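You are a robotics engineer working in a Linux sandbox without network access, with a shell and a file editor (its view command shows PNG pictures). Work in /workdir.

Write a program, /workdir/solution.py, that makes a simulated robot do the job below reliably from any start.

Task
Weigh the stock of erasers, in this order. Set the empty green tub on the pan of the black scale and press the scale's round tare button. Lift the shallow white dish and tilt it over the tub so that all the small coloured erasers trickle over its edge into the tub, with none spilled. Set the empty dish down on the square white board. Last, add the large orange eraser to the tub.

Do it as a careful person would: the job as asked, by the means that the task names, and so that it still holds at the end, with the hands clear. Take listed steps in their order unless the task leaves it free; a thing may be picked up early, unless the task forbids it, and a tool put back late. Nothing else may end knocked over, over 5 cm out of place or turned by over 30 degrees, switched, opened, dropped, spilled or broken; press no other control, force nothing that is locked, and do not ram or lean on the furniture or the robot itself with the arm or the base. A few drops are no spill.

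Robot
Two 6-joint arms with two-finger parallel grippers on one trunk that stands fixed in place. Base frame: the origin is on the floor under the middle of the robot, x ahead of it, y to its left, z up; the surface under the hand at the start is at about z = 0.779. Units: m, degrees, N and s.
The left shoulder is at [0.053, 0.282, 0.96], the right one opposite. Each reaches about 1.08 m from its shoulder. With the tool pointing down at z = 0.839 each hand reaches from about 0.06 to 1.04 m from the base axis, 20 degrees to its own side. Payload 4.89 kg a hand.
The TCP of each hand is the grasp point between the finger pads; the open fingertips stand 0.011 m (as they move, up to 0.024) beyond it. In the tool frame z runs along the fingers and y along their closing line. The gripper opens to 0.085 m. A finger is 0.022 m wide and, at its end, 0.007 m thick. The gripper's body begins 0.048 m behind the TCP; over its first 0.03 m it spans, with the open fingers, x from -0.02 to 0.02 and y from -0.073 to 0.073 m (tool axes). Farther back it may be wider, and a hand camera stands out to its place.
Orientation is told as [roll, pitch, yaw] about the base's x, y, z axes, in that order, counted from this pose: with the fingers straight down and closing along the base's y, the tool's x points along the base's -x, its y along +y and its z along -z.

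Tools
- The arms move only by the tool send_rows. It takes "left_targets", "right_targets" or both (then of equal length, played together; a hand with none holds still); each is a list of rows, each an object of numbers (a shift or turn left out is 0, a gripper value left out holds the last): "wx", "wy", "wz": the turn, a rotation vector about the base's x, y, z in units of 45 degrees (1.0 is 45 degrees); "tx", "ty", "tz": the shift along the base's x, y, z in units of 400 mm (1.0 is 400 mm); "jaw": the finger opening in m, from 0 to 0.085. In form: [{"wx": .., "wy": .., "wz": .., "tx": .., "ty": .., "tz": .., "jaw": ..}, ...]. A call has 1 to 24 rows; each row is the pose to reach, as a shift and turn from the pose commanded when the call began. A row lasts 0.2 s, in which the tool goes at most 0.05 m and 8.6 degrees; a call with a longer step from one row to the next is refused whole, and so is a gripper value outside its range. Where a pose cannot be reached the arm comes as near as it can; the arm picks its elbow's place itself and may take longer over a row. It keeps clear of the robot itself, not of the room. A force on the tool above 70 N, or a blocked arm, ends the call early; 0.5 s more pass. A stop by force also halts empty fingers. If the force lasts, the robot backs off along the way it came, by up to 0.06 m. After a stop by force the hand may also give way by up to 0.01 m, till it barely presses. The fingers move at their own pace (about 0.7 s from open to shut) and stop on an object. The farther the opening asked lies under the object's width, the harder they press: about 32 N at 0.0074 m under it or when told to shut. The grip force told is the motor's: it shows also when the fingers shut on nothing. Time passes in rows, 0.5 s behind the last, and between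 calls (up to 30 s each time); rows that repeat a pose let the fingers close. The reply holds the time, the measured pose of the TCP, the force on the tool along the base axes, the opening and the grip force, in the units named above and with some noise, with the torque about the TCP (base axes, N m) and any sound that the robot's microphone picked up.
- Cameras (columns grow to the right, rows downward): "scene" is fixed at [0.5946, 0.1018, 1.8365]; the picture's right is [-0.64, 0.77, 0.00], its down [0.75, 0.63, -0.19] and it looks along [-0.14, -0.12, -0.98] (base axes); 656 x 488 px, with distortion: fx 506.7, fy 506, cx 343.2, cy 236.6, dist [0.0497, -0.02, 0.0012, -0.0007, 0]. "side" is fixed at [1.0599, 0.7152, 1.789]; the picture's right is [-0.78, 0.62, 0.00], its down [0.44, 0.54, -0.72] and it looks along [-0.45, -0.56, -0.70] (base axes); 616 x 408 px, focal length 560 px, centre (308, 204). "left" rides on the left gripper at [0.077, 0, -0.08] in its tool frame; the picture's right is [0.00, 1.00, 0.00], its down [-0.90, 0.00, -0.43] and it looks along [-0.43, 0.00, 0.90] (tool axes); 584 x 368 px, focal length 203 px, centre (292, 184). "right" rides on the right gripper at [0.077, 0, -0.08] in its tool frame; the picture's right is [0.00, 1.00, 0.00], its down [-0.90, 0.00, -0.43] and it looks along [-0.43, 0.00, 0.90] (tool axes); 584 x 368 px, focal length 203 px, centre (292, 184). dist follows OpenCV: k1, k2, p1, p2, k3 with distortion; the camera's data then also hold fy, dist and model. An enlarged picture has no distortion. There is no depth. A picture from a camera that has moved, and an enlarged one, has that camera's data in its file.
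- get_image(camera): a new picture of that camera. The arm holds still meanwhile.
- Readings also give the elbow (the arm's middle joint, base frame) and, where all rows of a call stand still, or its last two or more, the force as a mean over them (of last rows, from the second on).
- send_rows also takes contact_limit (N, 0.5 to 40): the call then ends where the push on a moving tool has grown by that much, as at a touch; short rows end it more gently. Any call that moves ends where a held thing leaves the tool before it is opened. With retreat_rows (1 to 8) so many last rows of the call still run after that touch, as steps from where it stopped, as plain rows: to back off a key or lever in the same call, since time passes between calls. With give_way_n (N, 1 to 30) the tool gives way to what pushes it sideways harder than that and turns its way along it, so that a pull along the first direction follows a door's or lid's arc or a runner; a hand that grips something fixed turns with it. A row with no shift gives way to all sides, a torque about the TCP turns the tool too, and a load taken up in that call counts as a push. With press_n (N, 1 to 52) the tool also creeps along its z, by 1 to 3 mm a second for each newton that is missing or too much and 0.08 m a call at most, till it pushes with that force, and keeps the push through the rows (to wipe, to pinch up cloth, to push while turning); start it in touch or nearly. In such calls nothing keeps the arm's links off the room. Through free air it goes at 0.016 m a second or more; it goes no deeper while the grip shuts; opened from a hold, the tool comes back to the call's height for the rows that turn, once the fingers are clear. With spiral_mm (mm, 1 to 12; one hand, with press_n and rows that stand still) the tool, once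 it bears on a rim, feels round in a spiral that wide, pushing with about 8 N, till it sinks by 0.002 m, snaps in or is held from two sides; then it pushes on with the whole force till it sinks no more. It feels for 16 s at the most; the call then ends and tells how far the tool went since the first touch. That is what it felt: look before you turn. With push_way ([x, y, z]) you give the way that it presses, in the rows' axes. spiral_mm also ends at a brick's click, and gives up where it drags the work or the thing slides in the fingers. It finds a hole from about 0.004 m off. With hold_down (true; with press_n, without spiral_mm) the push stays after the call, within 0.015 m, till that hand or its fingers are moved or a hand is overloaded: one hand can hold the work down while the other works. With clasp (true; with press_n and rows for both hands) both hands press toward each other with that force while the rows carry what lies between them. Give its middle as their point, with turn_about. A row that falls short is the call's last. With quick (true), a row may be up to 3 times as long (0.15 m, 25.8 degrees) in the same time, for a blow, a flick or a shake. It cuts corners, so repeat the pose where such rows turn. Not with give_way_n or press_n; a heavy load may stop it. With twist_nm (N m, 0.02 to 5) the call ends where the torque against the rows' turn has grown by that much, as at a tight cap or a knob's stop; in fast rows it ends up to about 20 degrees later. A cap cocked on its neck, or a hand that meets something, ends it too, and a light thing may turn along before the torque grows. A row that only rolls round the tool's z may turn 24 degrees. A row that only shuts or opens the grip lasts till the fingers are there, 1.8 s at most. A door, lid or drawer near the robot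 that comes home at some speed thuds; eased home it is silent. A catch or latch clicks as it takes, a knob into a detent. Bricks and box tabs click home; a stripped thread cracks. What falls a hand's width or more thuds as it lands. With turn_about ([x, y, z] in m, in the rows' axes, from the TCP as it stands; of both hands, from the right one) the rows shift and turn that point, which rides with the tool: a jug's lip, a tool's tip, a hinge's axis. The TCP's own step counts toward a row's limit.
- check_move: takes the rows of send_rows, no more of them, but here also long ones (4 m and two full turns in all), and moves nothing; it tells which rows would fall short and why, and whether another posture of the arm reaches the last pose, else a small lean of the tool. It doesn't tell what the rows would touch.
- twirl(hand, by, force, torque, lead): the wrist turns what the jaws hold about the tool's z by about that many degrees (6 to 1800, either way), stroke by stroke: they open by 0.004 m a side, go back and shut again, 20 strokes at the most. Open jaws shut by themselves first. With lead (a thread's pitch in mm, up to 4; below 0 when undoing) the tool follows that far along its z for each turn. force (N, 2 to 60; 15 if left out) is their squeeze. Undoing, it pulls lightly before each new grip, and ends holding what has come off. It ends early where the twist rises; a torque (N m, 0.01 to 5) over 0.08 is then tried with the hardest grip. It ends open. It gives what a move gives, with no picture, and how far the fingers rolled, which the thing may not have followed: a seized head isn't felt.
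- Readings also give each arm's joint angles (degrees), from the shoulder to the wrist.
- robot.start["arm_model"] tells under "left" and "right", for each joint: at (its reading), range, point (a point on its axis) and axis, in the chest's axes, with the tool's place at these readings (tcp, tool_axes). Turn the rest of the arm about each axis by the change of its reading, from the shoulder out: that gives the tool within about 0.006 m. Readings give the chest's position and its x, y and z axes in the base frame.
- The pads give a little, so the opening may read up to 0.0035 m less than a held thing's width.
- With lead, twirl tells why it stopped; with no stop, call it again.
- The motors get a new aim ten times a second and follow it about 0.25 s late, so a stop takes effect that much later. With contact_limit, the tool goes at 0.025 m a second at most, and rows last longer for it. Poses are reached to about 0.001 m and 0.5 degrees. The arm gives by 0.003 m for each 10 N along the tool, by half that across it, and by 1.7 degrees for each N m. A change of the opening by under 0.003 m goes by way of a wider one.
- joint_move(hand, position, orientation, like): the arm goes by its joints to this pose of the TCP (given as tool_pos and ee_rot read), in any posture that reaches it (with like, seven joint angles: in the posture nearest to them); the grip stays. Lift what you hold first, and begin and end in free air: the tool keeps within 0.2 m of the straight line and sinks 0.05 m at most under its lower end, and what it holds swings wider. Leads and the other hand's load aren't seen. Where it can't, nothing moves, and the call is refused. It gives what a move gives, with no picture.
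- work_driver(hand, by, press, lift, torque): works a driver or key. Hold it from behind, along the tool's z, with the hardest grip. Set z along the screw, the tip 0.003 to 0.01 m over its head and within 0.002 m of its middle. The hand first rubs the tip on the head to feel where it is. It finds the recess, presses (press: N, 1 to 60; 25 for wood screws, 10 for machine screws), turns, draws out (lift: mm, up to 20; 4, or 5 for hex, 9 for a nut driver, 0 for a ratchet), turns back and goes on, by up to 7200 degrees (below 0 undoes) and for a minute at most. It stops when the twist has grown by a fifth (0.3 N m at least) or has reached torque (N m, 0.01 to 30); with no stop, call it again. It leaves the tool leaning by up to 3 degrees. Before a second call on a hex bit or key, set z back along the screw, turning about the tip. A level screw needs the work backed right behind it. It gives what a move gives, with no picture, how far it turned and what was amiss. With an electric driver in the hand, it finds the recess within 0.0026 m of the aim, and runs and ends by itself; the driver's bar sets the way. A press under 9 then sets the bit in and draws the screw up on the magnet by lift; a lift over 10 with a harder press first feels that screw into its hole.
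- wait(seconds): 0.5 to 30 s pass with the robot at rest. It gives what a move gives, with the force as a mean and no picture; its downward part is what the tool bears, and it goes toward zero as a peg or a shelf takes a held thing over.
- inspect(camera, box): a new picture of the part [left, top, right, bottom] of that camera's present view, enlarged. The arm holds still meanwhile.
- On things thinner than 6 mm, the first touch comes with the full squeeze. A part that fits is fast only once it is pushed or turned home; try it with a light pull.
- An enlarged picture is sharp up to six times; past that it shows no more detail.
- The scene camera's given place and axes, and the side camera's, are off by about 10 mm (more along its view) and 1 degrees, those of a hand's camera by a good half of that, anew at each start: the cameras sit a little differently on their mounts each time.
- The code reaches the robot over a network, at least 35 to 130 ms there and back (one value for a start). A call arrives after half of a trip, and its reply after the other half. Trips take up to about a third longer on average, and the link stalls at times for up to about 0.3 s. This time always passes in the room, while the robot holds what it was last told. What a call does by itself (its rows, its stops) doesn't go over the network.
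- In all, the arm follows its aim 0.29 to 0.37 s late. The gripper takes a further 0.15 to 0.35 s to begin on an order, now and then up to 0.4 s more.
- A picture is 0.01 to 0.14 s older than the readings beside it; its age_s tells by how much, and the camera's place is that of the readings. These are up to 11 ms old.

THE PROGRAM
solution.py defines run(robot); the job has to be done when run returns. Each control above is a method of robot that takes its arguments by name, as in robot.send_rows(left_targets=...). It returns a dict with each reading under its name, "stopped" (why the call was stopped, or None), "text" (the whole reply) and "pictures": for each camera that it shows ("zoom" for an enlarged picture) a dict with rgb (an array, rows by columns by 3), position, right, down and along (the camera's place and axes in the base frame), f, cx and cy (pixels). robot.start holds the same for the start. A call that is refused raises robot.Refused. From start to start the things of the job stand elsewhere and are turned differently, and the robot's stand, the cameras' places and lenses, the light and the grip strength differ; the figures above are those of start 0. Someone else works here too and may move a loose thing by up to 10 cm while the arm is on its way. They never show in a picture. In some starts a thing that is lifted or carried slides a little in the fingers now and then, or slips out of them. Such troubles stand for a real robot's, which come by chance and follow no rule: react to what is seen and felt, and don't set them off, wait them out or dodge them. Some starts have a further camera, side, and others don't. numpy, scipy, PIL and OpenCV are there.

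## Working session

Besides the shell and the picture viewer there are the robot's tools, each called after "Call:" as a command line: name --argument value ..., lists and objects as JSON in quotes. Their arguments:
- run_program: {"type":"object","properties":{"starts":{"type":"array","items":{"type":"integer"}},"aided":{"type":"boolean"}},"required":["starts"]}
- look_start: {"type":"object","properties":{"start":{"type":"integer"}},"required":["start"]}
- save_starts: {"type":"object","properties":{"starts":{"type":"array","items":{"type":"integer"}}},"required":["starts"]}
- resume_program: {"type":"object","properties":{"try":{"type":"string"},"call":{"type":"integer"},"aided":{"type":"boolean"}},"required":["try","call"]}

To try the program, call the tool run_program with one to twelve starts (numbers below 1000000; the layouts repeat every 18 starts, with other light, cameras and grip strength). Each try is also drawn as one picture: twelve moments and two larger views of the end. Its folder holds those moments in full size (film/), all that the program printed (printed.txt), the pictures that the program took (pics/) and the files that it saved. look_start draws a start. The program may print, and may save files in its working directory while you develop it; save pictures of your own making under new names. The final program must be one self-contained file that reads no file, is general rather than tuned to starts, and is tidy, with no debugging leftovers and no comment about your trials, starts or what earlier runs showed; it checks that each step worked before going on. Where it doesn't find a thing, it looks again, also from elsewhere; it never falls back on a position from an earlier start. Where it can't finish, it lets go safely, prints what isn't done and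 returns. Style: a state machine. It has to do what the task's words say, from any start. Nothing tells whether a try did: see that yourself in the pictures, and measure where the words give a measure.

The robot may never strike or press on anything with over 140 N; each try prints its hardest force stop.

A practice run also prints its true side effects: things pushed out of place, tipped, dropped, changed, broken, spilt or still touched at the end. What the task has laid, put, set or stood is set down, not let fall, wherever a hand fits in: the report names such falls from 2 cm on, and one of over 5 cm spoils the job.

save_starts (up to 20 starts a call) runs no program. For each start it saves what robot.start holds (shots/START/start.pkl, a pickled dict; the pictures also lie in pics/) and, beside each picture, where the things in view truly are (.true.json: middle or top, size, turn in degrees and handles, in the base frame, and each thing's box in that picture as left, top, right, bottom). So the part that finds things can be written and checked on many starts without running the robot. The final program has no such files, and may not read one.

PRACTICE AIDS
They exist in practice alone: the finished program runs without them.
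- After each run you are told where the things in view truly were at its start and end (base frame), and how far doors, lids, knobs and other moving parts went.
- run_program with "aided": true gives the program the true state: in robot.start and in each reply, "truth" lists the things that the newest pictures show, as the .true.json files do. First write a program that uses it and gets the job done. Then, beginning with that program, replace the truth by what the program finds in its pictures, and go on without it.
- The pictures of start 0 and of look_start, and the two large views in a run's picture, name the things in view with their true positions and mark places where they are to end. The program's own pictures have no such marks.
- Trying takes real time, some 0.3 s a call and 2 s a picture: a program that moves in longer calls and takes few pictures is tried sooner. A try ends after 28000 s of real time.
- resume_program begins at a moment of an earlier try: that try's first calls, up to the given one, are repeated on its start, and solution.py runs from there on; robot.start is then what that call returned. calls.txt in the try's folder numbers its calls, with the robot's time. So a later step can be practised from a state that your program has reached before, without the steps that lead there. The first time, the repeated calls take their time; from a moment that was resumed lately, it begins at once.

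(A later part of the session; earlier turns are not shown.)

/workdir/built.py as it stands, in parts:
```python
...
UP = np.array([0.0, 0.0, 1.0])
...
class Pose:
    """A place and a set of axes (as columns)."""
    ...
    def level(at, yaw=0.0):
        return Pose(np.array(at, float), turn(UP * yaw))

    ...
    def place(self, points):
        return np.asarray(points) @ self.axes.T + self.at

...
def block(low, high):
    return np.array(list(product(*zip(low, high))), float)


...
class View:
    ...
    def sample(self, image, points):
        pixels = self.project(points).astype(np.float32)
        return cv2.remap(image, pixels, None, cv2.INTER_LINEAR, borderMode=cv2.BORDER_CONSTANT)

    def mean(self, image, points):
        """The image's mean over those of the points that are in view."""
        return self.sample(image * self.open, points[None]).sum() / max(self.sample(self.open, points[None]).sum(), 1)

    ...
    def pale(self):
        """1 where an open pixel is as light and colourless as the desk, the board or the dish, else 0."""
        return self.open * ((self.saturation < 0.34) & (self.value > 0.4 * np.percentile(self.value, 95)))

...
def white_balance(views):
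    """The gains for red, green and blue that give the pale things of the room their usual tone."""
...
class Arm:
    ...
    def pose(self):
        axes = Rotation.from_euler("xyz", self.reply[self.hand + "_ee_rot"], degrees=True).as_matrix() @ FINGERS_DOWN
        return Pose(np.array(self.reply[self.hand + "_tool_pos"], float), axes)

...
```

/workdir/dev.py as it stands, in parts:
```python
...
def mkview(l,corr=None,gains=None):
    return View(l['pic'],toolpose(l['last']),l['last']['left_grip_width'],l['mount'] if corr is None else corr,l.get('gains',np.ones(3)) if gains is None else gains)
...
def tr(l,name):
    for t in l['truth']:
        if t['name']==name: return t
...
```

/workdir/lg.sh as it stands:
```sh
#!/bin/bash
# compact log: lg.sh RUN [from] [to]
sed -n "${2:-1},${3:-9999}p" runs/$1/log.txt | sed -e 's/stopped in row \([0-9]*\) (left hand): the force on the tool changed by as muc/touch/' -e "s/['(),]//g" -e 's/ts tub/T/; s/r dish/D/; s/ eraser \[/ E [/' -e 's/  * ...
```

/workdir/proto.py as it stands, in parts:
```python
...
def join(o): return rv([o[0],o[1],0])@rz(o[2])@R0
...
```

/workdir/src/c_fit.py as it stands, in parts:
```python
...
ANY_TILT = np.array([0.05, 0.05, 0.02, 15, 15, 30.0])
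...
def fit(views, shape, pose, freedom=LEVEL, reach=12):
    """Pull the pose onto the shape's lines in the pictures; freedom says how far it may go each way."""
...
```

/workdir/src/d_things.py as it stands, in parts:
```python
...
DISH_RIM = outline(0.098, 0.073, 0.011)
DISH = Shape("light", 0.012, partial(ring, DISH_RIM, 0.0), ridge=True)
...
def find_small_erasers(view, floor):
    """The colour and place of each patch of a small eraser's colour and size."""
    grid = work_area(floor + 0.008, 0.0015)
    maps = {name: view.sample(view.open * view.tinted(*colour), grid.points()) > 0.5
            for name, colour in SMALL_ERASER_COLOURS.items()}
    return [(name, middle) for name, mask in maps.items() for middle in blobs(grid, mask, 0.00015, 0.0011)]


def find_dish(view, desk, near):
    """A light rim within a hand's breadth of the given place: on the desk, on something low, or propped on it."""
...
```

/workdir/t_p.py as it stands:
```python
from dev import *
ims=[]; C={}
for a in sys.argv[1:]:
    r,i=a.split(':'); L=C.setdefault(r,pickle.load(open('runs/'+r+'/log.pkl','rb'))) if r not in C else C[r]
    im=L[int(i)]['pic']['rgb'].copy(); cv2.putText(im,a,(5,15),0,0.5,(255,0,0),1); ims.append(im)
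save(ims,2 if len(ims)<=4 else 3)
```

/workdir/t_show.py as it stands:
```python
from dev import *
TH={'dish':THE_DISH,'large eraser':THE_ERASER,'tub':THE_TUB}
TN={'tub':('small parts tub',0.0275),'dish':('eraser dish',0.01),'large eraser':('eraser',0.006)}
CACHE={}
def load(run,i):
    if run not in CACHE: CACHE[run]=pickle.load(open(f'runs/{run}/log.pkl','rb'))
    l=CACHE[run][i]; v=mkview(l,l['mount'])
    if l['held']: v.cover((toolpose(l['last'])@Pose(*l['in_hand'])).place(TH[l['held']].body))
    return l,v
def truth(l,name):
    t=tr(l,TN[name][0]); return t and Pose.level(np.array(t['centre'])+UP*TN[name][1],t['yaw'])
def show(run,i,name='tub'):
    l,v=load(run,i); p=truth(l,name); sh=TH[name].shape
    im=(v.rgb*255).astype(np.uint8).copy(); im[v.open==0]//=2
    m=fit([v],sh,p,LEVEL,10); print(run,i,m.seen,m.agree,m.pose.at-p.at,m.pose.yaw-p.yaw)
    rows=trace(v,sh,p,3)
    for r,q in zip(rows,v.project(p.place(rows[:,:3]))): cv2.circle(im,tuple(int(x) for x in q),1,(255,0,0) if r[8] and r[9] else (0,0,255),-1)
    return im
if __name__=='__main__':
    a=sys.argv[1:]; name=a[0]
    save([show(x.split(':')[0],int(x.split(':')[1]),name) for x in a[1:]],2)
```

Call:
run_program --starts '[402,403,404,405,406,407,408,409,410]' --aided true

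```text
start 402: the program ran to its end; ended at 231 s after 154 calls; force stops 0; side effects: none; picture: runs/019_start402/film.png
truly, at the start (base frame, m): small parts tub middle [0.722, -0.171, 0.812], turned -10.0 degrees; kitchen scale pan top [0.708, 0.18, 0.778], turned -90.0 degrees; kitchen scale tare button middle [0.604, 0.125, 0.779], slid to -0.0 (shut 0.0, open 0.002); eraser dish middle [0.47, 0.18, 0.77], turned -90.0 degrees; small block eraser middle [0.458, 0.2, 0.768], turned -90.0 degrees; small block eraser middle [0.458, 0.16, 0.768], turned -90.0 degrees; small block eraser middle [0.484, 0.2, 0.768], turned -90.0 degrees; small block eraser middle [0.484, 0.16, 0.768], turned -90.0 degrees; square work board middle [0.662, -0.101, 0.782], turned -89.0 degrees; eraser middle [0.898, 0.275, 0.766], turned -97.0 degrees; shavings bin middle [0.46, 0.403, 0.859], turned -96.0 degrees; electric pencil sharpener middle [0.473, 0.391, 0.84], turned -96.0 degrees; sticky note middle [0.65, -0.102, 0.785], turned -84.0 degrees; sharpened pencil middle [0.609, -0.055, 0.789], turned -174.0 degrees; steel ruler middle [0.453, -0.071, 0.78], turned -90.0 degrees; sharpened pencil middle [0.606, -0.034, 0.789], turned -176.0 degrees
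truly, at the end (base frame, m): small parts tub middle [0.709, 0.181, 0.805], turned -103.0 degrees; kitchen scale pan top [0.708, 0.18, 0.778], turned -90.0 degrees; kitchen scale tare button middle [0.604, 0.125, 0.779], slid to -0.0 (shut 0.0, open 0.002); eraser dish middle [0.47, 0.18, 0.77], turned -90.0 degrees; small block eraser middle [0.458, 0.2, 0.768], turned -90.0 degrees; small block eraser middle [0.458, 0.16, 0.768], turned -90.0 degrees; small block eraser middle [0.484, 0.2, 0.768], turned -90.0 degrees; small block eraser middle [0.484, 0.16, 0.768], turned -90.0 degrees; square work board middle [0.661, -0.101, 0.782], turned -89.0 degrees; eraser middle [0.898, 0.275, 0.766], turned -97.0 degrees; sharpened pencil middle [0.609, -0.055, 0.789], turned -174.0 degrees; sharpened pencil middle [0.606, -0.034, 0.789], turned -176.0 degrees; sticky note middle [0.65, -0.102, 0.785], turned -84.0 degrees; unsharpened pencil middle [0.624, -0.014, 0.789], turned -177.0 degrees; unsharpened pencil middle [0.624, -0.005, 0.789], turned -177.0 degrees; unsharpened pencil middle [0.625, 0.003, 0.789], turned -177.0 degrees
truly, parts that move: kitchen scale tare button slides from 0 (shut) to 2 (open) mm: -0 at the start, -0 to 1.4 on the way, -0 at the end; clamp lever turns from -3 (shut) to 75 (open) degrees: -0.5 at the start, -0.5 to -0.5 on the way, -0.5 at the end
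TAKE_DISH: the dish is nowhere to be seen
RETURN_DISH: the dish is nowhere to be seen
RETURN_DISH: the dish is nowhere to be seen
RETURN_DISH: the dish is nowhere to be seen
RETURN_DISH: the dish is nowhere to be seen
RETURN_DISH: the dish is nowhere to be seen
RETURN_DISH: the dish is nowhere to be seen
RETURN_DISH: the dish is nowhere to be seen
RETURN_DISH: the dish is nowhere to be seen
Not done: pour the small erasers into the tub; set the dish on the board; add the large eraser

start 403: the program ran to its end; ended at 196 s after 117 calls; force stops 0; side effects: none; picture: runs/019_start403/film.png
truly, at the start (base frame, m): small parts tub middle [0.673, -0.244, 0.812], turned -100.0 degrees; kitchen scale pan top [0.708, 0.13, 0.778], turned -90.0 degrees; kitchen scale tare button middle [0.604, 0.075, 0.779], slid to -0.0 (shut 0.0, open 0.002); eraser dish middle [0.47, 0.13, 0.77], turned -90.0 degrees; small block eraser middle [0.458, 0.15, 0.768], turned -90.0 degrees; small block eraser middle [0.458, 0.11, 0.768], turned -90.0 degrees; small block eraser middle [0.484, 0.15, 0.768], turned -90.0 degrees; small block eraser middle [0.484, 0.11, 0.768], turned -90.0 degrees; square work board middle [0.662, -0.151, 0.782], turned -89.0 degrees; eraser middle [0.915, 0.168, 0.766], turned -62.0 degrees; electric pencil sharpener middle [0.473, 0.341, 0.84], turned -96.0 degrees; unsharpened pencil middle [0.619, -0.018, 0.789], turned -176.0 degrees; small barrel plug middle [0.464, 0.287, 0.781], turned -6.0 degrees; kitchen scale middle [0.69, 0.13, 0.769], turned -90.0 degrees; unsharpened pencil middle [0.621, -0.038, 0.789], turned -177.0 degrees; unsharpened pencil middle [0.625, -0.047, 0.789], turned -177.0 degrees
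truly, at the end (base frame, m): small parts tub middle [0.708, 0.131, 0.805], turned -108.0 degrees; kitchen scale pan top [0.708, 0.13, 0.778], turned -90.0 degrees; kitchen scale tare button middle [0.604, 0.075, 0.779], slid to -0.0 (shut 0.0, open 0.002); eraser dish middle [0.688, -0.223, 0.795], turned -160.0 degrees; small block eraser middle [0.693, 0.128, 0.786], turned -106.0 degrees; small block eraser middle [0.707, 0.162, 0.786], turned 69.0 degrees; small block eraser middle [0.718, 0.121, 0.786], turned -108.0 degrees; small block eraser middle [0.727, 0.15, 0.786], turned 74.0 degrees; square work board middle [0.661, -0.151, 0.782], turned -89.0 degrees; eraser middle [0.706, 0.132, 0.797], turned -109.0 degrees; sticky note middle [0.65, -0.152, 0.785], turned -84.0 degrees; sharpened pencil middle [0.609, -0.105, 0.789], turned -174.0 degrees; sharpened pencil middle [0.606, -0.084, 0.789], turned -176.0 degrees; unsharpened pencil middle [0.624, -0.064, 0.789], turned -177.0 degrees; unsharpened pencil middle [0.624, -0.055, 0.789], turned -177.0 degrees; unsharpened pencil middle [0.625, -0.047, 0.789], turned -177.0 degrees
truly, parts that move: kitchen scale tare button slides from 0 (shut) to 2 (open) mm: -0 at the start, -0 to 1.4 on the way, -0 at the end; clamp lever turns from -3 (shut) to 75 (open) degrees: -0.5 at the start, -0.5 to -0.5 on the way, -0.5 at the end
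Done.

start 404: the program ran to its end; ended at 196 s after 118 calls; force stops 0; side effects: none; picture: runs/019_start404/film.png
truly, at the start (base frame, m): small parts tub middle [0.696, -0.2, 0.812], turned -130.0 degrees; kitchen scale pan top [0.708, 0.18, 0.778], turned -90.0 degrees; kitchen scale tare button middle [0.604, 0.125, 0.779], slid to -0.0 (shut 0.0, open 0.002); eraser dish middle [0.47, 0.18, 0.77], turned -90.0 degrees; small block eraser middle [0.458, 0.2, 0.768], turned -90.0 degrees; small block eraser middle [0.458, 0.16, 0.768], turned -90.0 degrees; small block eraser middle [0.484, 0.2, 0.768], turned -90.0 degrees; small block eraser middle [0.484, 0.16, 0.768], turned -90.0 degrees; square work board middle [0.661, -0.101, 0.782], turned -89.0 degrees; eraser middle [0.882, 0.23, 0.766], turned -100.0 degrees; steel ruler middle [0.453, -0.071, 0.78], turned -90.0 degrees; sticky note middle [0.65, -0.102, 0.785], turned -84.0 degrees; sharpened pencil middle [0.609, -0.055, 0.789], turned -174.0 degrees; sharpened pencil middle [0.606, -0.034, 0.789], turned -176.0 degrees; unsharpened pencil middle [0.624, -0.014, 0.789], turned -177.0 degrees; unsharpened pencil middle [0.624, -0.006, 0.789], turned -177.0 degrees
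truly, at the end (base frame, m): small parts tub middle [0.708, 0.183, 0.805], turned -102.0 degrees; kitchen scale pan top [0.708, 0.18, 0.778], turned -90.0 degrees; kitchen scale tare button middle [0.604, 0.125, 0.779], slid to -0.0 (shut 0.0, open 0.002); eraser dish middle [0.69, -0.174, 0.795], turned -158.0 degrees; small block eraser middle [0.693, 0.178, 0.786], turned -101.0 degrees; small block eraser middle [0.7, 0.212, 0.786], turned 80.0 degrees; small block eraser middle [0.719, 0.174, 0.786], turned -102.0 degrees; small block eraser middle [0.725, 0.205, 0.786], turned 80.0 degrees; square work board middle [0.661, -0.101, 0.782], turned -89.0 degrees; eraser middle [0.707, 0.182, 0.797], turned -102.0 degrees; sticky note middle [0.65, -0.102, 0.785], turned -84.0 degrees; sharpened pencil middle [0.609, -0.055, 0.789], turned -174.0 degrees; sharpened pencil middle [0.606, -0.034, 0.789], turned -176.0 degrees; unsharpened pencil middle [0.624, -0.014, 0.789], turned -177.0 degrees; unsharpened pencil middle [0.624, -0.006, 0.789], turned -177.0 degrees; unsharpened pencil middle [0.625, 0.003, 0.789], turned -177.0 degrees
truly, parts that move: kitchen scale tare button slides from 0 (shut) to 2 (open) mm: -0 at the start, -0 to 1.5 on the way, -0 at the end; clamp lever turns from -3 (shut) to 75 (open) degrees: -0.5 at the start, -0.5 to -0.5 on the way, -0.5 at the end
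Done.

start 405: the program ran to its end; ended at 196 s after 116 calls; force stops 0; side effects: none; picture: runs/019_start405/film.png
truly, at the start (base frame, m): small parts tub middle [0.648, -0.2, 0.812], turned -152.0 degrees; kitchen scale pan top [0.658, 0.18, 0.778], turned -90.0 degrees; kitchen scale tare button middle [0.554, 0.125, 0.779], slid to -0.0 (shut 0.0, open 0.002); eraser dish middle [0.42, 0.18, 0.77], turned -90.0 degrees; small block eraser middle [0.408, 0.2, 0.768], turned -90.0 degrees; small block eraser middle [0.408, 0.16, 0.768], turned -90.0 degrees; small block eraser middle [0.434, 0.2, 0.768], turned -90.0 degrees; small block eraser middle [0.434, 0.16, 0.768], turned -90.0 degrees; square work board middle [0.612, -0.101, 0.782], turned -89.0 degrees; eraser middle [0.852, 0.221, 0.766], turned -77.0 degrees; shavings bin middle [0.41, 0.403, 0.859], turned -96.0 degrees; electric pencil sharpener middle [0.423, 0.391, 0.84], turned -96.0 degrees; kitchen scale middle [0.64, 0.18, 0.769], turned -90.0 degrees; small barrel plug middle [0.414, 0.337, 0.781], turned -6.0 degrees; sticky note middle [0.6, -0.102, 0.785], turned -84.0 degrees; sharpened pencil middle [0.559, -0.055, 0.789], turned -174.0 degrees
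truly, at the end (base frame, m): small parts tub middle [0.657, 0.181, 0.805], turned -106.0 degrees; kitchen scale pan top [0.658, 0.18, 0.778], turned -90.0 degrees; kitchen scale tare button middle [0.554, 0.125, 0.779], slid to -0.0 (shut 0.0, open 0.002); eraser dish middle [0.638, -0.173, 0.795], turned -161.0 degrees; small block eraser middle [0.642, 0.18, 0.786], turned -106.0 degrees; small block eraser middle [0.651, 0.209, 0.786], turned 72.0 degrees; small block eraser middle [0.667, 0.172, 0.786], turned -106.0 degrees; small block eraser middle [0.677, 0.209, 0.786], turned 75.0 degrees; square work board middle [0.612, -0.101, 0.782], turned -89.0 degrees; eraser middle [0.649, 0.184, 0.797], turned -106.0 degrees; sticky note middle [0.6, -0.102, 0.785], turned -84.0 degrees; sharpened pencil middle [0.559, -0.055, 0.789], turned -174.0 degrees; sharpened pencil middle [0.556, -0.034, 0.789], turned -176.0 degrees; unsharpened pencil middle [0.574, -0.014, 0.789], turned -177.0 degrees; unsharpened pencil middle [0.574, -0.005, 0.789], turned -177.0 degrees; unsharpened pencil middle [0.575, 0.003, 0.789], turned -177.0 degrees
truly, parts that move: kitchen scale tare button slides from 0 (shut) to 2 (open) mm: -0 at the start, -0 to 1.3 on the way, -0 at the end; clamp lever turns from -3 (shut) to 75 (open) degrees: -0.5 at the start, -0.5 to -0.5 on the way, -0.5 at the end
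Done.

start 406: the program ran to its end; ended at 258 s after 159 calls; force stops 0; side effects: none; picture: runs/019_start406/film.png
truly, at the start (base frame, m): small parts tub middle [0.765, -0.185, 0.812], turned -95.0 degrees; kitchen scale pan top [0.758, 0.18, 0.778], turned -90.0 degrees; kitchen scale tare button middle [0.654, 0.125, 0.779], slid to -0.0 (shut 0.0, open 0.002); eraser dish middle [0.52, 0.18, 0.77], turned -90.0 degrees; small block eraser middle [0.508, 0.2, 0.768], turned -90.0 degrees; small block eraser middle [0.508, 0.16, 0.768], turned -90.0 degrees; small block eraser middle [0.534, 0.2, 0.768], turned -90.0 degrees; small block eraser middle [0.534, 0.16, 0.768], turned -90.0 degrees; square work board middle [0.711, -0.101, 0.782], turned -89.0 degrees; eraser middle [0.895, 0.23, 0.766], turned 88.0 degrees; shavings bin middle [0.51, 0.403, 0.859], turned -96.0 degrees; electric pencil sharpener middle [0.523, 0.391, 0.84], turned -96.0 degrees; small barrel plug middle [0.514, 0.337, 0.781], turned -6.0 degrees; thick cable connector middle [0.684, -0.474, 0.788], turned 27.0 degrees; unsharpened pencil middle [0.669, 0.032, 0.789], turned -176.0 degrees; kitchen scale middle [0.74, 0.18, 0.769], turned -90.0 degrees
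truly, at the end (base frame, m): small parts tub middle [0.757, 0.182, 0.805], turned -100.0 degrees; kitchen scale pan top [0.758, 0.18, 0.778], turned -90.0 degrees; kitchen scale tare button middle [0.654, 0.125, 0.779], slid to -0.0 (shut 0.0, open 0.002); eraser dish middle [0.74, -0.174, 0.795], turned -156.0 degrees; small block eraser middle [0.739, 0.177, 0.786], turned -110.0 degrees; small block eraser middle [0.744, 0.197, 0.798], turned 169.0 degrees; small block eraser middle [0.768, 0.171, 0.786], turned -99.0 degrees; small block eraser middle [0.773, 0.2, 0.786], turned 82.0 degrees; square work board middle [0.711, -0.101, 0.782], turned -89.0 degrees; eraser middle [0.754, 0.175, 0.801], turned 62.0 degrees; sticky note middle [0.7, -0.102, 0.785], turned -84.0 degrees; sharpened pencil middle [0.659, -0.055, 0.789], turned -174.0 degrees; sharpened pencil middle [0.656, -0.034, 0.789], turned -176.0 degrees; unsharpened pencil middle [0.674, -0.014, 0.789], turned -177.0 degrees; unsharpened pencil middle [0.674, -0.006, 0.789], turned -177.0 degrees; unsharpened pencil middle [0.675, 0.003, 0.789], turned -177.0 degrees
truly, parts that move: kitchen scale tare button slides from 0 (shut) to 2 (open) mm: -0 at the start, -0 to 1.5 on the way, -0 at the end; clamp lever turns from -3 (shut) to 75 (open) degrees: -0.5 at the start, -0.5 to -0.5 on the way, -0.5 at the end
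ADD_ERASER: the fingers are 0.0000 apart, so the large eraser is not held right
ADD_ERASER: the fingers met something on the way down to the large eraser
Done.

start 407: the program ran to its end; ended at 205 s after 116 calls; force stops 0; side effects: none; picture: runs/019_start407/film.png
truly, at the start (base frame, m): small parts tub middle [0.74, -0.181, 0.812], turned -67.0 degrees; kitchen scale pan top [0.758, 0.18, 0.778], turned -90.0 degrees; kitchen scale tare button middle [0.654, 0.125, 0.779], slid to -0.0 (shut 0.0, open 0.002); eraser dish middle [0.52, 0.18, 0.77], turned -90.0 degrees; small block eraser middle [0.508, 0.2, 0.768], turned -90.0 degrees; small block eraser middle [0.508, 0.16, 0.768], turned -90.0 degrees; small block eraser middle [0.534, 0.2, 0.768], turned -90.0 degrees; small block eraser middle [0.534, 0.16, 0.768], turned -90.0 degrees; square work board middle [0.711, -0.101, 0.782], turned -89.0 degrees; eraser middle [0.94, 0.272, 0.766], turned -43.0 degrees; shavings bin middle [0.51, 0.403, 0.859], turned -96.0 degrees; electric pencil sharpener middle [0.523, 0.391, 0.84], turned -96.0 degrees; steel ruler middle [0.503, -0.071, 0.78], turned -90.0 degrees; small barrel plug middle [0.514, 0.337, 0.781], turned -6.0 degrees; sticky note middle [0.7, -0.102, 0.785], turned -84.0 degrees
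truly, at the end (base frame, m): small parts tub middle [0.759, 0.18, 0.805], turned -101.0 degrees; kitchen scale pan top [0.758, 0.18, 0.778], turned -90.0 degrees; kitchen scale tare button middle [0.654, 0.125, 0.779], slid to -0.0 (shut 0.0, open 0.002); eraser dish middle [0.738, -0.173, 0.795], turned -156.0 degrees; small block eraser middle [0.743, 0.173, 0.791], turned -101.0 degrees; small block eraser middle [0.748, 0.202, 0.786], turned 79.0 degrees; small block eraser middle [0.769, 0.168, 0.791], turned -100.0 degrees; small block eraser middle [0.773, 0.197, 0.786], turned 81.0 degrees; square work board middle [0.711, -0.101, 0.782], turned -89.0 degrees; eraser middle [0.753, 0.177, 0.804], turned -101.0 degrees; sticky note middle [0.7, -0.102, 0.785], turned -84.0 degrees; sharpened pencil middle [0.659, -0.055, 0.789], turned -174.0 degrees; sharpened pencil middle [0.656, -0.034, 0.789], turned -176.0 degrees; unsharpened pencil middle [0.674, -0.014, 0.789], turned -177.0 degrees; unsharpened pencil middle [0.674, -0.006, 0.789], turned -177.0 degrees; unsharpened pencil middle [0.675, 0.003, 0.789], turned -177.0 degrees
truly, parts that move: kitchen scale tare button slides from 0 (shut) to 2 (open) mm: -0 at the start, -0 to 1.5 on the way, -0 at the end; clamp lever turns from -3 (shut) to 75 (open) degrees: -0.5 at the start, -0.5 to -0.5 on the way, -0.5 at the end
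Done.

start 408: the program ran to its end; ended at 233 s after 137 calls; force stops 0; side effects: tray pencil was pushed out of place; tray pencil was pushed out of place; picture: runs/019_start408/film.png
truly, at the start (base frame, m): small parts tub middle [0.654, -0.146, 0.812], turned -67.0 degrees; kitchen scale pan top [0.758, 0.23, 0.778], turned -90.0 degrees; kitchen scale tare button middle [0.654, 0.175, 0.779], slid to -0.0 (shut 0.0, open 0.002); eraser dish middle [0.52, 0.23, 0.77], turned -90.0 degrees; small block eraser middle [0.508, 0.25, 0.768], turned -90.0 degrees; small block eraser middle [0.508, 0.21, 0.768], turned -90.0 degrees; small block eraser middle [0.534, 0.25, 0.768], turned -90.0 degrees; small block eraser middle [0.534, 0.21, 0.768], turned -90.0 degrees; square work board middle [0.711, -0.051, 0.782], turned -89.0 degrees; eraser middle [0.905, 0.223, 0.766], turned -102.0 degrees; shavings bin middle [0.51, 0.453, 0.859], turned -96.0 degrees; electric pencil sharpener middle [0.523, 0.441, 0.84], turned -96.0 degrees; small barrel plug middle [0.514, 0.387, 0.781], turned -6.0 degrees; sticky note middle [0.7, -0.052, 0.785], turned -84.0 degrees; thick cable connector middle [0.684, -0.424, 0.788], turned 27.0 degrees; steel ruler middle [0.503, -0.021, 0.78], turned -90.0 degrees
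truly, at the end (base frame, m): small parts tub middle [0.759, 0.231, 0.805], turned -97.0 degrees; kitchen scale pan top [0.758, 0.23, 0.778], turned -90.0 degrees; kitchen scale tare button middle [0.654, 0.175, 0.779], slid to -0.0 (shut 0.0, open 0.002); eraser dish middle [0.739, -0.124, 0.795], turned -153.0 degrees; small block eraser middle [0.744, 0.226, 0.786], turned -94.0 degrees; small block eraser middle [0.747, 0.257, 0.786], turned 80.0 degrees; small block eraser middle [0.77, 0.218, 0.786], turned -96.0 degrees; small block eraser middle [0.772, 0.249, 0.786], turned 88.0 degrees; square work board middle [0.711, -0.051, 0.782], turned -89.0 degrees; eraser middle [0.758, 0.231, 0.797], turned -7.0 degrees; sticky note middle [0.7, -0.052, 0.785], turned -84.0 degrees; sharpened pencil middle [0.659, -0.005, 0.789], turned -174.0 degrees; sharpened pencil middle [0.656, 0.016, 0.789], turned -176.0 degrees; unsharpened pencil middle [0.674, 0.036, 0.789], turned -177.0 degrees; unsharpened pencil middle [0.674, 0.044, 0.789], turned -177.0 degrees; unsharpened pencil middle [0.675, 0.053, 0.789], turned -177.0 degrees
truly, parts that move: kitchen scale tare button slides from 0 (shut) to 2 (open) mm: -0 at the start, -0 to 1.5 on the way, -0 at the end; clamp lever turns from -3 (shut) to 75 (open) degrees: -0.5 at the start, -0.5 to -0.5 on the way, -0.5 at the end
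ADD_ERASER: the fingers are 0.0001 apart, so the large eraser is not held right
Done.

start 409: the program ran to its end; ended at 292 s after 168 calls; force stops 0; side effects: none; picture: runs/019_start409/film.png
truly, at the start (base frame, m): small parts tub middle [0.523, -0.199, 0.812], turned -101.0 degrees; kitchen scale pan top [0.658, 0.13, 0.778], turned -90.0 degrees; kitchen scale tare button middle [0.554, 0.075, 0.779], slid to -0.0 (shut 0.0, open 0.002); eraser dish middle [0.42, 0.13, 0.77], turned -90.0 degrees; small block eraser middle [0.408, 0.15, 0.768], turned -90.0 degrees; small block eraser middle [0.408, 0.11, 0.768], turned -90.0 degrees; small block eraser middle [0.434, 0.15, 0.768], turned -90.0 degrees; small block eraser middle [0.434, 0.11, 0.768], turned -90.0 degrees; square work board middle [0.611, -0.151, 0.782], turned -89.0 degrees; eraser middle [0.862, 0.153, 0.766], turned 24.0 degrees; electric pencil sharpener middle [0.423, 0.341, 0.84], turned -96.0 degrees; kitchen scale middle [0.64, 0.13, 0.769], turned -90.0 degrees; unsharpened pencil middle [0.568, -0.018, 0.789], turned -176.0 degrees; small barrel plug middle [0.414, 0.287, 0.781], turned -6.0 degrees; sticky note middle [0.6, -0.152, 0.785], turned -84.0 degrees; sharpened pencil middle [0.559, -0.105, 0.789], turned -174.0 degrees
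truly, at the end (base frame, m): small parts tub middle [0.657, 0.13, 0.805], turned -110.0 degrees; kitchen scale pan top [0.658, 0.13, 0.778], turned -90.0 degrees; kitchen scale tare button middle [0.554, 0.075, 0.779], slid to -0.0 (shut 0.0, open 0.002); eraser dish middle [0.639, -0.223, 0.795], turned -163.0 degrees; small block eraser middle [0.642, 0.126, 0.786], turned -111.0 degrees; small block eraser middle [0.654, 0.159, 0.786], turned 69.0 degrees; small block eraser middle [0.666, 0.117, 0.786], turned -111.0 degrees; small block eraser middle [0.679, 0.15, 0.786], turned 69.0 degrees; square work board middle [0.611, -0.151, 0.782], turned -89.0 degrees; eraser middle [0.657, 0.128, 0.797], turned -21.0 degrees; sticky note middle [0.6, -0.152, 0.785], turned -84.0 degrees; sharpened pencil middle [0.559, -0.105, 0.789], turned -174.0 degrees; sharpened pencil middle [0.556, -0.084, 0.789], turned -176.0 degrees; unsharpened pencil middle [0.574, -0.064, 0.789], turned -177.0 degrees; unsharpened pencil middle [0.574, -0.056, 0.789], turned -177.0 degrees; unsharpened pencil middle [0.575, -0.047, 0.789], turned -177.0 degrees
truly, parts that move: kitchen scale tare button slides from 0 (shut) to 2 (open) mm: -0 at the start, -0 to 1.6 on the way, -0 at the end; clamp lever turns from -3 (shut) to 75 (open) degrees: -0.5 at the start, -0.5 to -0.5 on the way, -0.5 at the end
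Done.

start 410: the program ran to its end; ended at 474 s after 306 calls; force stops 0; side effects: none; picture: runs/019_start410/film.png
truly, at the start (base frame, m): small parts tub middle [0.653, -0.155, 0.812], turned -33.0 degrees; kitchen scale pan top [0.758, 0.23, 0.778], turned -90.0 degrees; kitchen scale tare button middle [0.654, 0.175, 0.779], slid to -0.0 (shut 0.0, open 0.002); eraser dish middle [0.52, 0.23, 0.77], turned -90.0 degrees; small block eraser middle [0.508, 0.25, 0.768], turned -90.0 degrees; small block eraser middle [0.508, 0.21, 0.768], turned -90.0 degrees; small block eraser middle [0.534, 0.25, 0.768], turned -90.0 degrees; small block eraser middle [0.534, 0.21, 0.768], turned -90.0 degrees; square work board middle [0.711, -0.051, 0.782], turned -89.0 degrees; eraser middle [0.933, 0.166, 0.766], turned 170.0 degrees; electric pencil sharpener middle [0.523, 0.441, 0.84], turned -96.0 degrees; shavings bin middle [0.51, 0.453, 0.859], turned -96.0 degrees; kitchen scale middle [0.74, 0.23, 0.769], turned -90.0 degrees; small barrel plug middle [0.514, 0.387, 0.781], turned -6.0 degrees; unsharpened pencil middle [0.669, 0.082, 0.789], turned -176.0 degrees; unsharpened pencil middle [0.671, 0.062, 0.789], turned -177.0 degrees
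truly, at the end (base frame, m): small parts tub middle [0.759, 0.231, 0.805], turned -97.0 degrees; kitchen scale pan top [0.758, 0.23, 0.778], turned -90.0 degrees; kitchen scale tare button middle [0.654, 0.175, 0.779], slid to -0.0 (shut 0.0, open 0.002); eraser dish middle [0.74, -0.124, 0.795], turned -154.0 degrees; small block eraser middle [0.744, 0.223, 0.786], turned -96.0 degrees; small block eraser middle [0.749, 0.261, 0.786], turned 84.0 degrees; small block eraser middle [0.771, 0.219, 0.786], turned -98.0 degrees; small block eraser middle [0.773, 0.252, 0.786], turned 85.0 degrees; square work board middle [0.711, -0.051, 0.782], turned -89.0 degrees; eraser middle [1.017, 0.124, 0.766], turned 164.0 degrees; steel ruler middle [0.503, -0.021, 0.78], turned -90.0 degrees; sharpened pencil middle [0.659, -0.005, 0.789], turned -174.0 degrees; sharpened pencil middle [0.656, 0.016, 0.789], turned -176.0 degrees; sticky note middle [0.7, -0.052, 0.785], turned -84.0 degrees; unsharpened pencil middle [0.674, 0.036, 0.789], turned -177.0 degrees; unsharpened pencil middle [0.674, 0.044, 0.789], turned -177.0 degrees
truly, parts that move: kitchen scale tare button slides from 0 (shut) to 2 (open) mm: -0 at the start, -0 to 1.5 on the way, -0 at the end
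ADD_ERASER: the fingers met something on the way down to the large eraser
ADD_ERASER: the large eraser is nowhere to be seen
ADD_ERASER: the large eraser is nowhere to be seen
ADD_ERASER: the large eraser is nowhere to be seen
ADD_ERASER: the large eraser is nowhere to be seen
ADD_ERASER: the large eraser is nowhere to be seen
ADD_ERASER: the large eraser is nowhere to be seen
ADD_ERASER: the large eraser is nowhere to be seen
Not done: add the large eraser
```

```bash
cd /workdir && ./lg.sh 019_start402 1 50 | sed 's/T \[[^;]*;//; s/E \[[^;]*;//' | grep -v "   pic [0-6] " ; python t_p.py 019_start402:0 019_start402:5 019_start402:15 019_start402:16; cat t_dish.py
```

```text
 0.0 == park
 0.0 == survey
 6.8 pic 0  D [0.47 0.18 0.77] y-90.0 t0; 
 10.1 pic 1  D [0.47 0.18 0.77] y-90.0 t0; 
 13.7 pic 2  D [0.47 0.18 0.77] y-90.0 t0; 
 17.3 pic 3  D [0.47 0.18 0.77] y-90.0 t0; 
 19.9 pic 4  D [0.47 0.18 0.77] y-90.0 t0; 
 22.5 pic 5  D [0.47 0.18 0.77] y-90.0 t0; 
 26.1 pic 6  D [0.47 0.18 0.77] y-90.0 t0; 
 26.1 mount [0.0022 0.0007 0.0126 0.0891 0.3747 -0.1254] 49
 26.1 spot tub [0.721 -0.1724 0.8393] y-10 t0
 26.1 spot dish None
 26.1 spot dish None
 26.1 spot dish None
 26.1 spot dish None
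 26.1 spot dish None
 26.1 spot dish None
 26.1 spot dish None
 26.1 spot large eraser None
 26.1 spot large eraser None
 26.1 spot large eraser None
 26.1 spot large eraser None
 26.1 spot large E [0.8989 0.2757 0.7711] y-97 t0
 26.1 == place_tub
 26.1 choose_grip tub 16 4 [-10.0 -24.0 -9.0]
 46.1 pic 7  D [0.47 0.18 0.77] y-90.0 t0; 
 46.1 spot tub [0.7281 -0.1721 0.8393] y-11 t0
 56.1 pic 8  D [0.47 0.18 0.77] y-90.0 t0; 
 56.1 gauge [0.7277 -0.1715 0.8585] y-11 t0 slide [0.0 0.0 0.0] [0.0 0.0 0.0] 0.0029
 63.3 pic 9  D [0.47 0.18 0.77] y-90.0 t0; 
 63.3 gauge [0.7088 0.1871 0.852] y-104 t0 slide [5.0 -1.0 -2.0] [0.0 0.0 1.0] 0.0029
 64.9 stop touch [] [0.7475 0.1664 0.8263] [-0.7 0.3 0.7]
 71.2 pic 10  D [0.47 0.18 0.77] y-90.0 t0; 
 71.2 spot tub [0.7091 0.1821 0.8321] y-103 t0
 71.2 == tare
 77.8 pic 11  D [0.47 0.18 0.77] y-90.0 t0; 
 77.8 follow_tub True [0.7091 0.1821 0.8321] y-103 t0
 83.7 stop touch [heard: click] [0.6029 0.1251 0.8031] [0.9 0.1 1.5]
 88.2 pic 12  D [0.47 0.18 0.77] y-90.0 t0; 
 88.2 display True
 92.5 pic 13  D [0.47 0.18 0.77] y-90.0 t0; 
 92.5 spot tub [0.7075 0.1805 0.8335] y-102 t0
 92.5 == take_dish
 95.9 pic 14  D [0.47 0.18 0.77] y-90.0 t0; 
 95.9 pic 15  D [0.47 0.18 0.77] y-90.0 t0; 
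 95.9 spot dish None
 101.0 pic 16  D [0.47 0.18 0.77] y-90.0 t0; 
 101.0 spot dish None
 105.1 pic 17  D [0.47 0.18 0.77] y-90.0 t0; 
 105.1 spot dish None
from t_show import *
import os
from multiprocessing import Pool
def job(r):
    L=pickle.load(open(r+'/log.pkl','rb')); raw=[mkview(l,np.zeros(6),np.ones(3)) for l in L[:7]]; g=white_balance(raw)
    if len(L)<8: return []
    m=L[7]['mount']; out=[]; n=0
    for i,l in enumerate(L[:60]):
        t=tr(l,'eraser dish')
        if l['held'] or not t or (i>6 and l['tag'] not in('take_dish','put_dish','check_dish','return_dish')): continue
        v=mkview(l,m,g); p=Pose.level(np.array(t['centre'])+UP*0.01,t['yaw'])
        seen=(v.sample(v.open,p.place(DISH_RIM[0])[None])>0.9).mean()
        if seen<0.7: continue
        full=t['centre'][1]>0; t0=time.time()
        q=find_full_dish(v,0.76) if full else find_dish(v,0.76,p.at+[0.03,0.03,0])
        d=np.linalg.norm(p.at-v.camera.at)
        out.append((r[5:],i,t['tilt'],d,time.time()-t0,*([np.nan]*5 if q is None else [*(q.at-p.at)*1000,wrap(q.yaw-p.yaw,180),q.tilt])))
    return out
R=sorted(glob.glob('runs/009*')+glob.glob('runs/01*'))
if len(sys.argv)>1: R=[r for r in R if any(a in r for a in sys.argv[1:])]
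O=sum(Pool(2).map(job,R),[]); pickle.dump(O,open('v/dish.pkl','wb'))
A=np.array([o[1:] for o in O]); lev=A[:,1]<2; ok=~np.isnan(A[:,4])
print(len(A),'time',A[:,3].mean())
for lo,hi in((0,0.2),(0.2,0.33),(0.33,0.45),(0.45,1)):
    k=lev&(A[:,2]>lo)&(A[:,2]<=hi)
    if (k&ok).any(): print(lo,hi,k.sum(),'found',(k&ok).sum(),'pct',np.round(np.percentile(np.abs(A[k&ok,4:]),[50,95,100],axis=0),1).tolist())
print([(o[0][4:],o[1],round(o[3],2)) for o in O if np.isnan(o[5]) and o[3]<0.4][:30])
for o in [o for o in O if o[2]>=2][:14]: print(o[0],o[1],o[2],np.round(o[3:],2))
```

View /workdir/v/a.png

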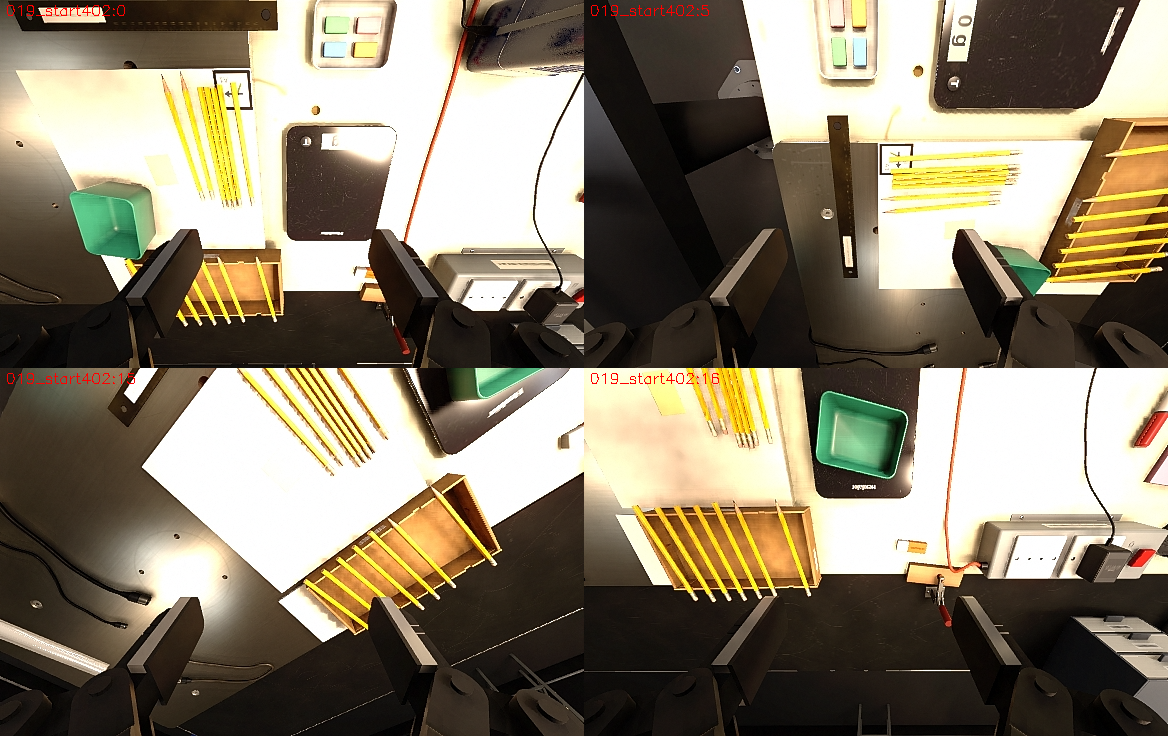

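```bash
cd /workdir && cat t_crop.py; cat > /tmp/t1.py <<'E'
import sys; sys.path.insert(0,'/workdir')
from dev import *
L=pickle.load(open('runs/019_start402/log.pkl','rb'))
print(L[7]['gains'])
for i,l in enumerate(L[:22]):
    v=mkview(l,L[7]['mount'],L[7]['gains']); t=tr(l,'eraser dish')
    if not t: continue
    p=Pose.level(np.array(t['centre'])+UP*0.01,t['yaw'])
    seen=(v.sample(v.open,p.place(DISH_RIM[0])[None])>0.9).mean()
    if seen<0.6: continue
    m=fit([v],DISH,p,ANY_TILT,reach=7)
    pa=find_small_erasers(v,0.76)
    print(i,round(seen,2),'agree',round(m.agree,2),np.round((m.pose.at-p.at)*1000,1),round(m.pose.tilt),'pale',round(v.mean(v.pale(),p.place(DISH_RIM[0])),2),[n for n,x in pa if np.linalg.norm(x-p.at)<0.06],len(pa),'sat',(v.value>0.99).mean().round(2), find_dish(v,0.76,p.at) is not None)
E
python /tmp/t1.py; python t_crop.py "eraser dish" 019_start402:0 019_start402:1 019_start402:3 019_start402:4 019_start402:17 019_start402:18
```

```text
from t_show import *
name=sys.argv[1]; ims=[]
for a in sys.argv[2:]:
    r,i=a.split(':'); l,v=load(r,int(i)); p=truth(l,name)
    if p is None: print(a,'no truth'); continue
    sh=TH[name].shape; m=fit([v],sh,p,ANY_HEIGHT,4); print(a,'seen %.2f agree %.2f'%(m.seen,m.agree),np.round((m.pose.at-p.at)*1000,1))
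    c=v.project(p.at).astype(int); R=int(0.075*203/np.linalg.norm(p.at-v.camera.at)*(1 if name=='dish' else 0.7))+4
    im=np.pad((v.rgb*255).astype(np.uint8),((200,200),(200,200),(0,0)))[c[1]+200-R:c[1]+200+R,c[0]+200-R:c[0]+200+R]
    k=280/(2*R); im=cv2.resize(im,(280,280),interpolation=cv2.INTER_CUBIC); im2=im.copy()
    rows=trace(v,sh,m.pose,2)
    for q,x in zip(rows,v.project(m.pose.place(rows[:,:3]))): cv2.circle(im2,tuple(int(z) for z in (x-c+R+0.5)*k),1,(0,255,0) if q[8] and q[9] else (0,0,255),-1)
    ims.append(np.vstack([im,im2]))
save(ims,5)
[1.     1.0419 1.0482]
0 0.71 agree 1.0 [-0.1  0.5  0.9] 2 pale 1.0 [] 5 sat 0.44 True
1 1.0 agree 0.97 [-10.3   7.2 -14.1] 11 pale 0.99 [] 8 sat 0.41 True
3 0.78 agree 1.0 [-0.5  1.2 -0.7] 2 pale 1.0 [] 4 sat 0.32 True
4 1.0 agree 0.94 [-5.5  1.1 -1.5] 9 pale 0.99 [] 9 sat 0.41 True
5 0.67 agree 1.0 [0.1 0.7 4.4] 2 pale 0.99 [] 1 sat 0.27 True
10 0.77 agree 0.82 [-7.   7.6  6.6] 5 pale 0.97 ['pink', 'green'] 10 sat 0.29 False
17 1.0 agree 0.95 [0.6 2.4 7.9] 5 pale 0.99 [] 12 sat 0.36 True
20 1.0 agree 0.98 [0.4 2.2 7.3] 5 pale 0.99 [] 11 sat 0.36 TrueTraceback (most recent call last):
  File "/workdir/t_crop.py", line 4, in <module>
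    r,i=a.split(':'); l,v=load(r,int(i)); p=truth(l,name)
                                            ~~~~~^^^^^^^^
  File "/workdir/t_show.py", line 11, in truth
    t=tr(l,TN[name][0]); return t and Pose.level(np.array(t['centre'])+UP*TN[name][1],t['yaw'])
           ~~^^^^^^
KeyError: 'eraser dish'
```

View /workdir/v/a.png

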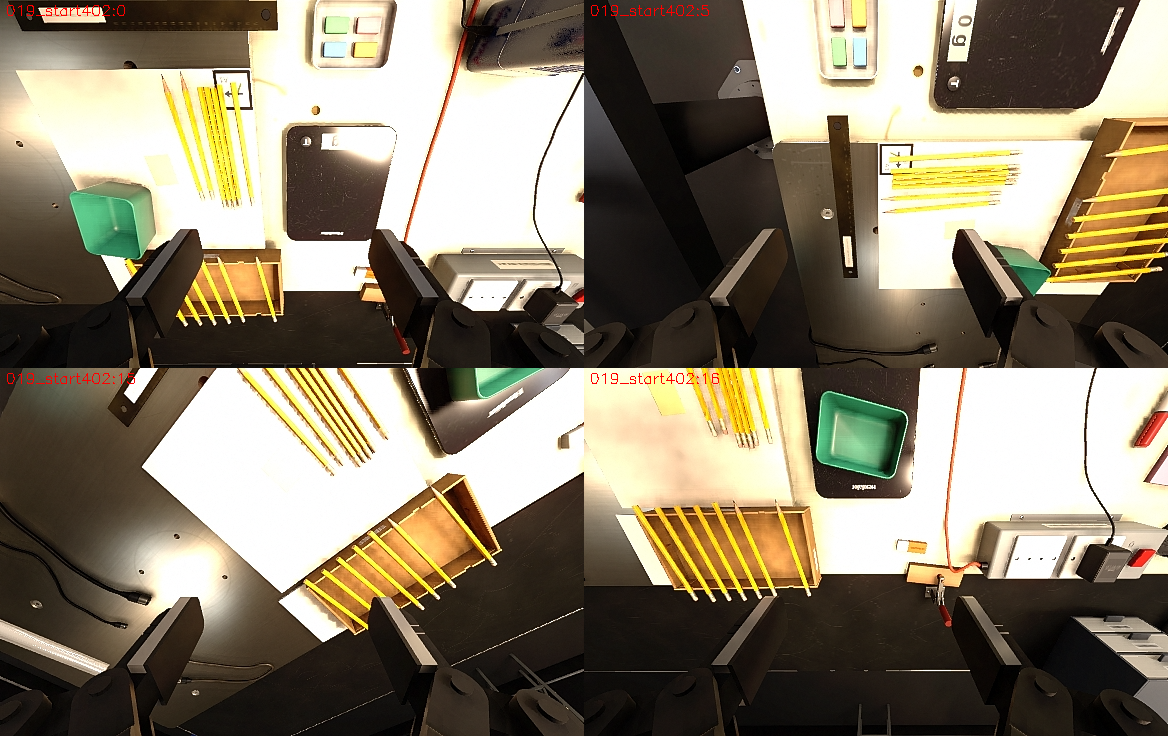

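```bash
cd /workdir && cat > t_col.py <<'E'
from dev import *
import glob
from multiprocessing import Pool
def job(r):
    L=pickle.load(open(r+'/log.pkl','rb'))
    if len(L)<9 or L[0]['tag']!='survey': return []
    raw=[mkview(l,np.zeros(6),np.ones(3)) for l in L[:7]]; g=white_balance(raw); m=L[7]['mount']; out=[]
    for i in (1,4):
        l=L[i]; v=mkview(l,m,g); t=tr(l,'eraser dish')
        if not t or t['centre'][1]<0: continue
        c=np.array(t['centre']); row=[]
        for dx,dy in ((-0.012,0.02),(-0.012,-0.02),(0.014,0.02),(0.014,-0.02)):
            pts=c+[dx,dy,0.003]+block((-0.003,-0.006,0),(0.003,0.006,0))
            rgb=v.sample(v.rgb,pts[None]).mean(1,keepdims=True); row.append(cv2.cvtColor(rgb,cv2.COLOR_RGB2HSV)[0,0])
        out.append((r[5:],i,np.array(row),(v.value>0.99).mean(),g))
    return out
O=sum(Pool(2).map(job,sorted(glob.glob('runs/009*')+glob.glob('runs/01*')+glob.glob('runs/02*'))),[])
O.sort(key=lambda o:-o[3])
for o in O[:8]+O[20::12]: print(o[0],o[1],' | '.join('%3.0f %.2f %.2f'%tuple(x) for x in o[2]),'clip %.2f'%o[3],np.round(o[4],2))
E
python t_col.py; python t_crop.py dish 019_start402:0 019_start402:1 019_start402:4 019_start402:17 019_start402:10
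```

```text
019_start402 1 134 0.00 1.00 |  87 0.18 1.00 |  60 0.38 1.00 | 180 0.08 1.00 clip 0.41 [1.   1.04 1.05]
019_start402 4  67 0.01 1.00 |  85 0.17 1.00 |  60 0.38 1.00 | 180 0.08 1.00 clip 0.41 [1.   1.04 1.05]
009_start25 4  20 0.16 1.00 | 108 0.29 1.00 |  55 0.60 1.00 | 181 0.23 1.00 clip 0.35 [1.   1.07 1.15]
013_start25 1  15 0.21 1.00 | 110 0.35 1.00 |  51 0.64 1.00 | 196 0.29 1.00 clip 0.33 [1.   1.07 1.14]
009_start25 1  15 0.20 1.00 | 111 0.35 1.00 |  51 0.64 1.00 | 195 0.29 1.00 clip 0.33 [1.   1.07 1.15]
014_start316 4  13 0.22 1.00 | 111 0.34 0.99 |  47 0.56 1.00 | 200 0.30 1.00 clip 0.32 [1.   1.05 1.08]
013_start240 4  21 0.16 1.00 | 104 0.30 1.00 |  53 0.46 1.00 | 189 0.23 1.00 clip 0.32 [1.   1.12 1.17]
014_start316 1  12 0.21 1.00 | 112 0.34 1.00 |  48 0.55 1.00 | 199 0.30 1.00 clip 0.32 [1.   1.05 1.08]
009_start24 4   8 0.31 1.00 | 109 0.35 0.90 |  39 0.64 1.00 | 208 0.34 0.96 clip 0.23 [1.   1.03 1.08]
014_start323 1   7 0.29 1.00 | 110 0.34 0.87 |  39 0.58 1.00 | 206 0.33 0.93 clip 0.12 [1.   1.05 1.08]
009_start19 1   8 0.36 0.96 | 107 0.37 0.78 |  35 0.67 0.98 | 208 0.34 0.85 clip 0.03 [1.   1.03 1.06]
014_start307 4   8 0.34 0.98 | 107 0.35 0.84 |  36 0.64 1.00 | 206 0.31 0.89 clip 0.01 [1.02 1.   1.  ]
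009_start16 1   7 0.40 0.80 | 108 0.38 0.62 |  34 0.72 0.83 | 209 0.34 0.67 clip 0.00 [1.02 1.01 1.  ]
015_start330 1   7 0.37 0.81 | 111 0.36 0.67 |  34 0.69 0.83 | 207 0.34 0.72 clip 0.00 [1.   1.01 1.02]
019_start402:0 seen 1.00 agree 0.60 [ 5.6 -2.9 11.3]
019_start402:1 seen 1.00 agree 0.95 [ 2.2 -5.5 12.6]
019_start402:4 seen 1.00 agree 0.74 [-4.  -0.4 -9.3]
019_start402:17 seen 1.00 agree 0.95 [0.2 2.2 5.5]
019_start402:10 seen 0.73 agree 0.86 [2.6 2.9 1.5]
```

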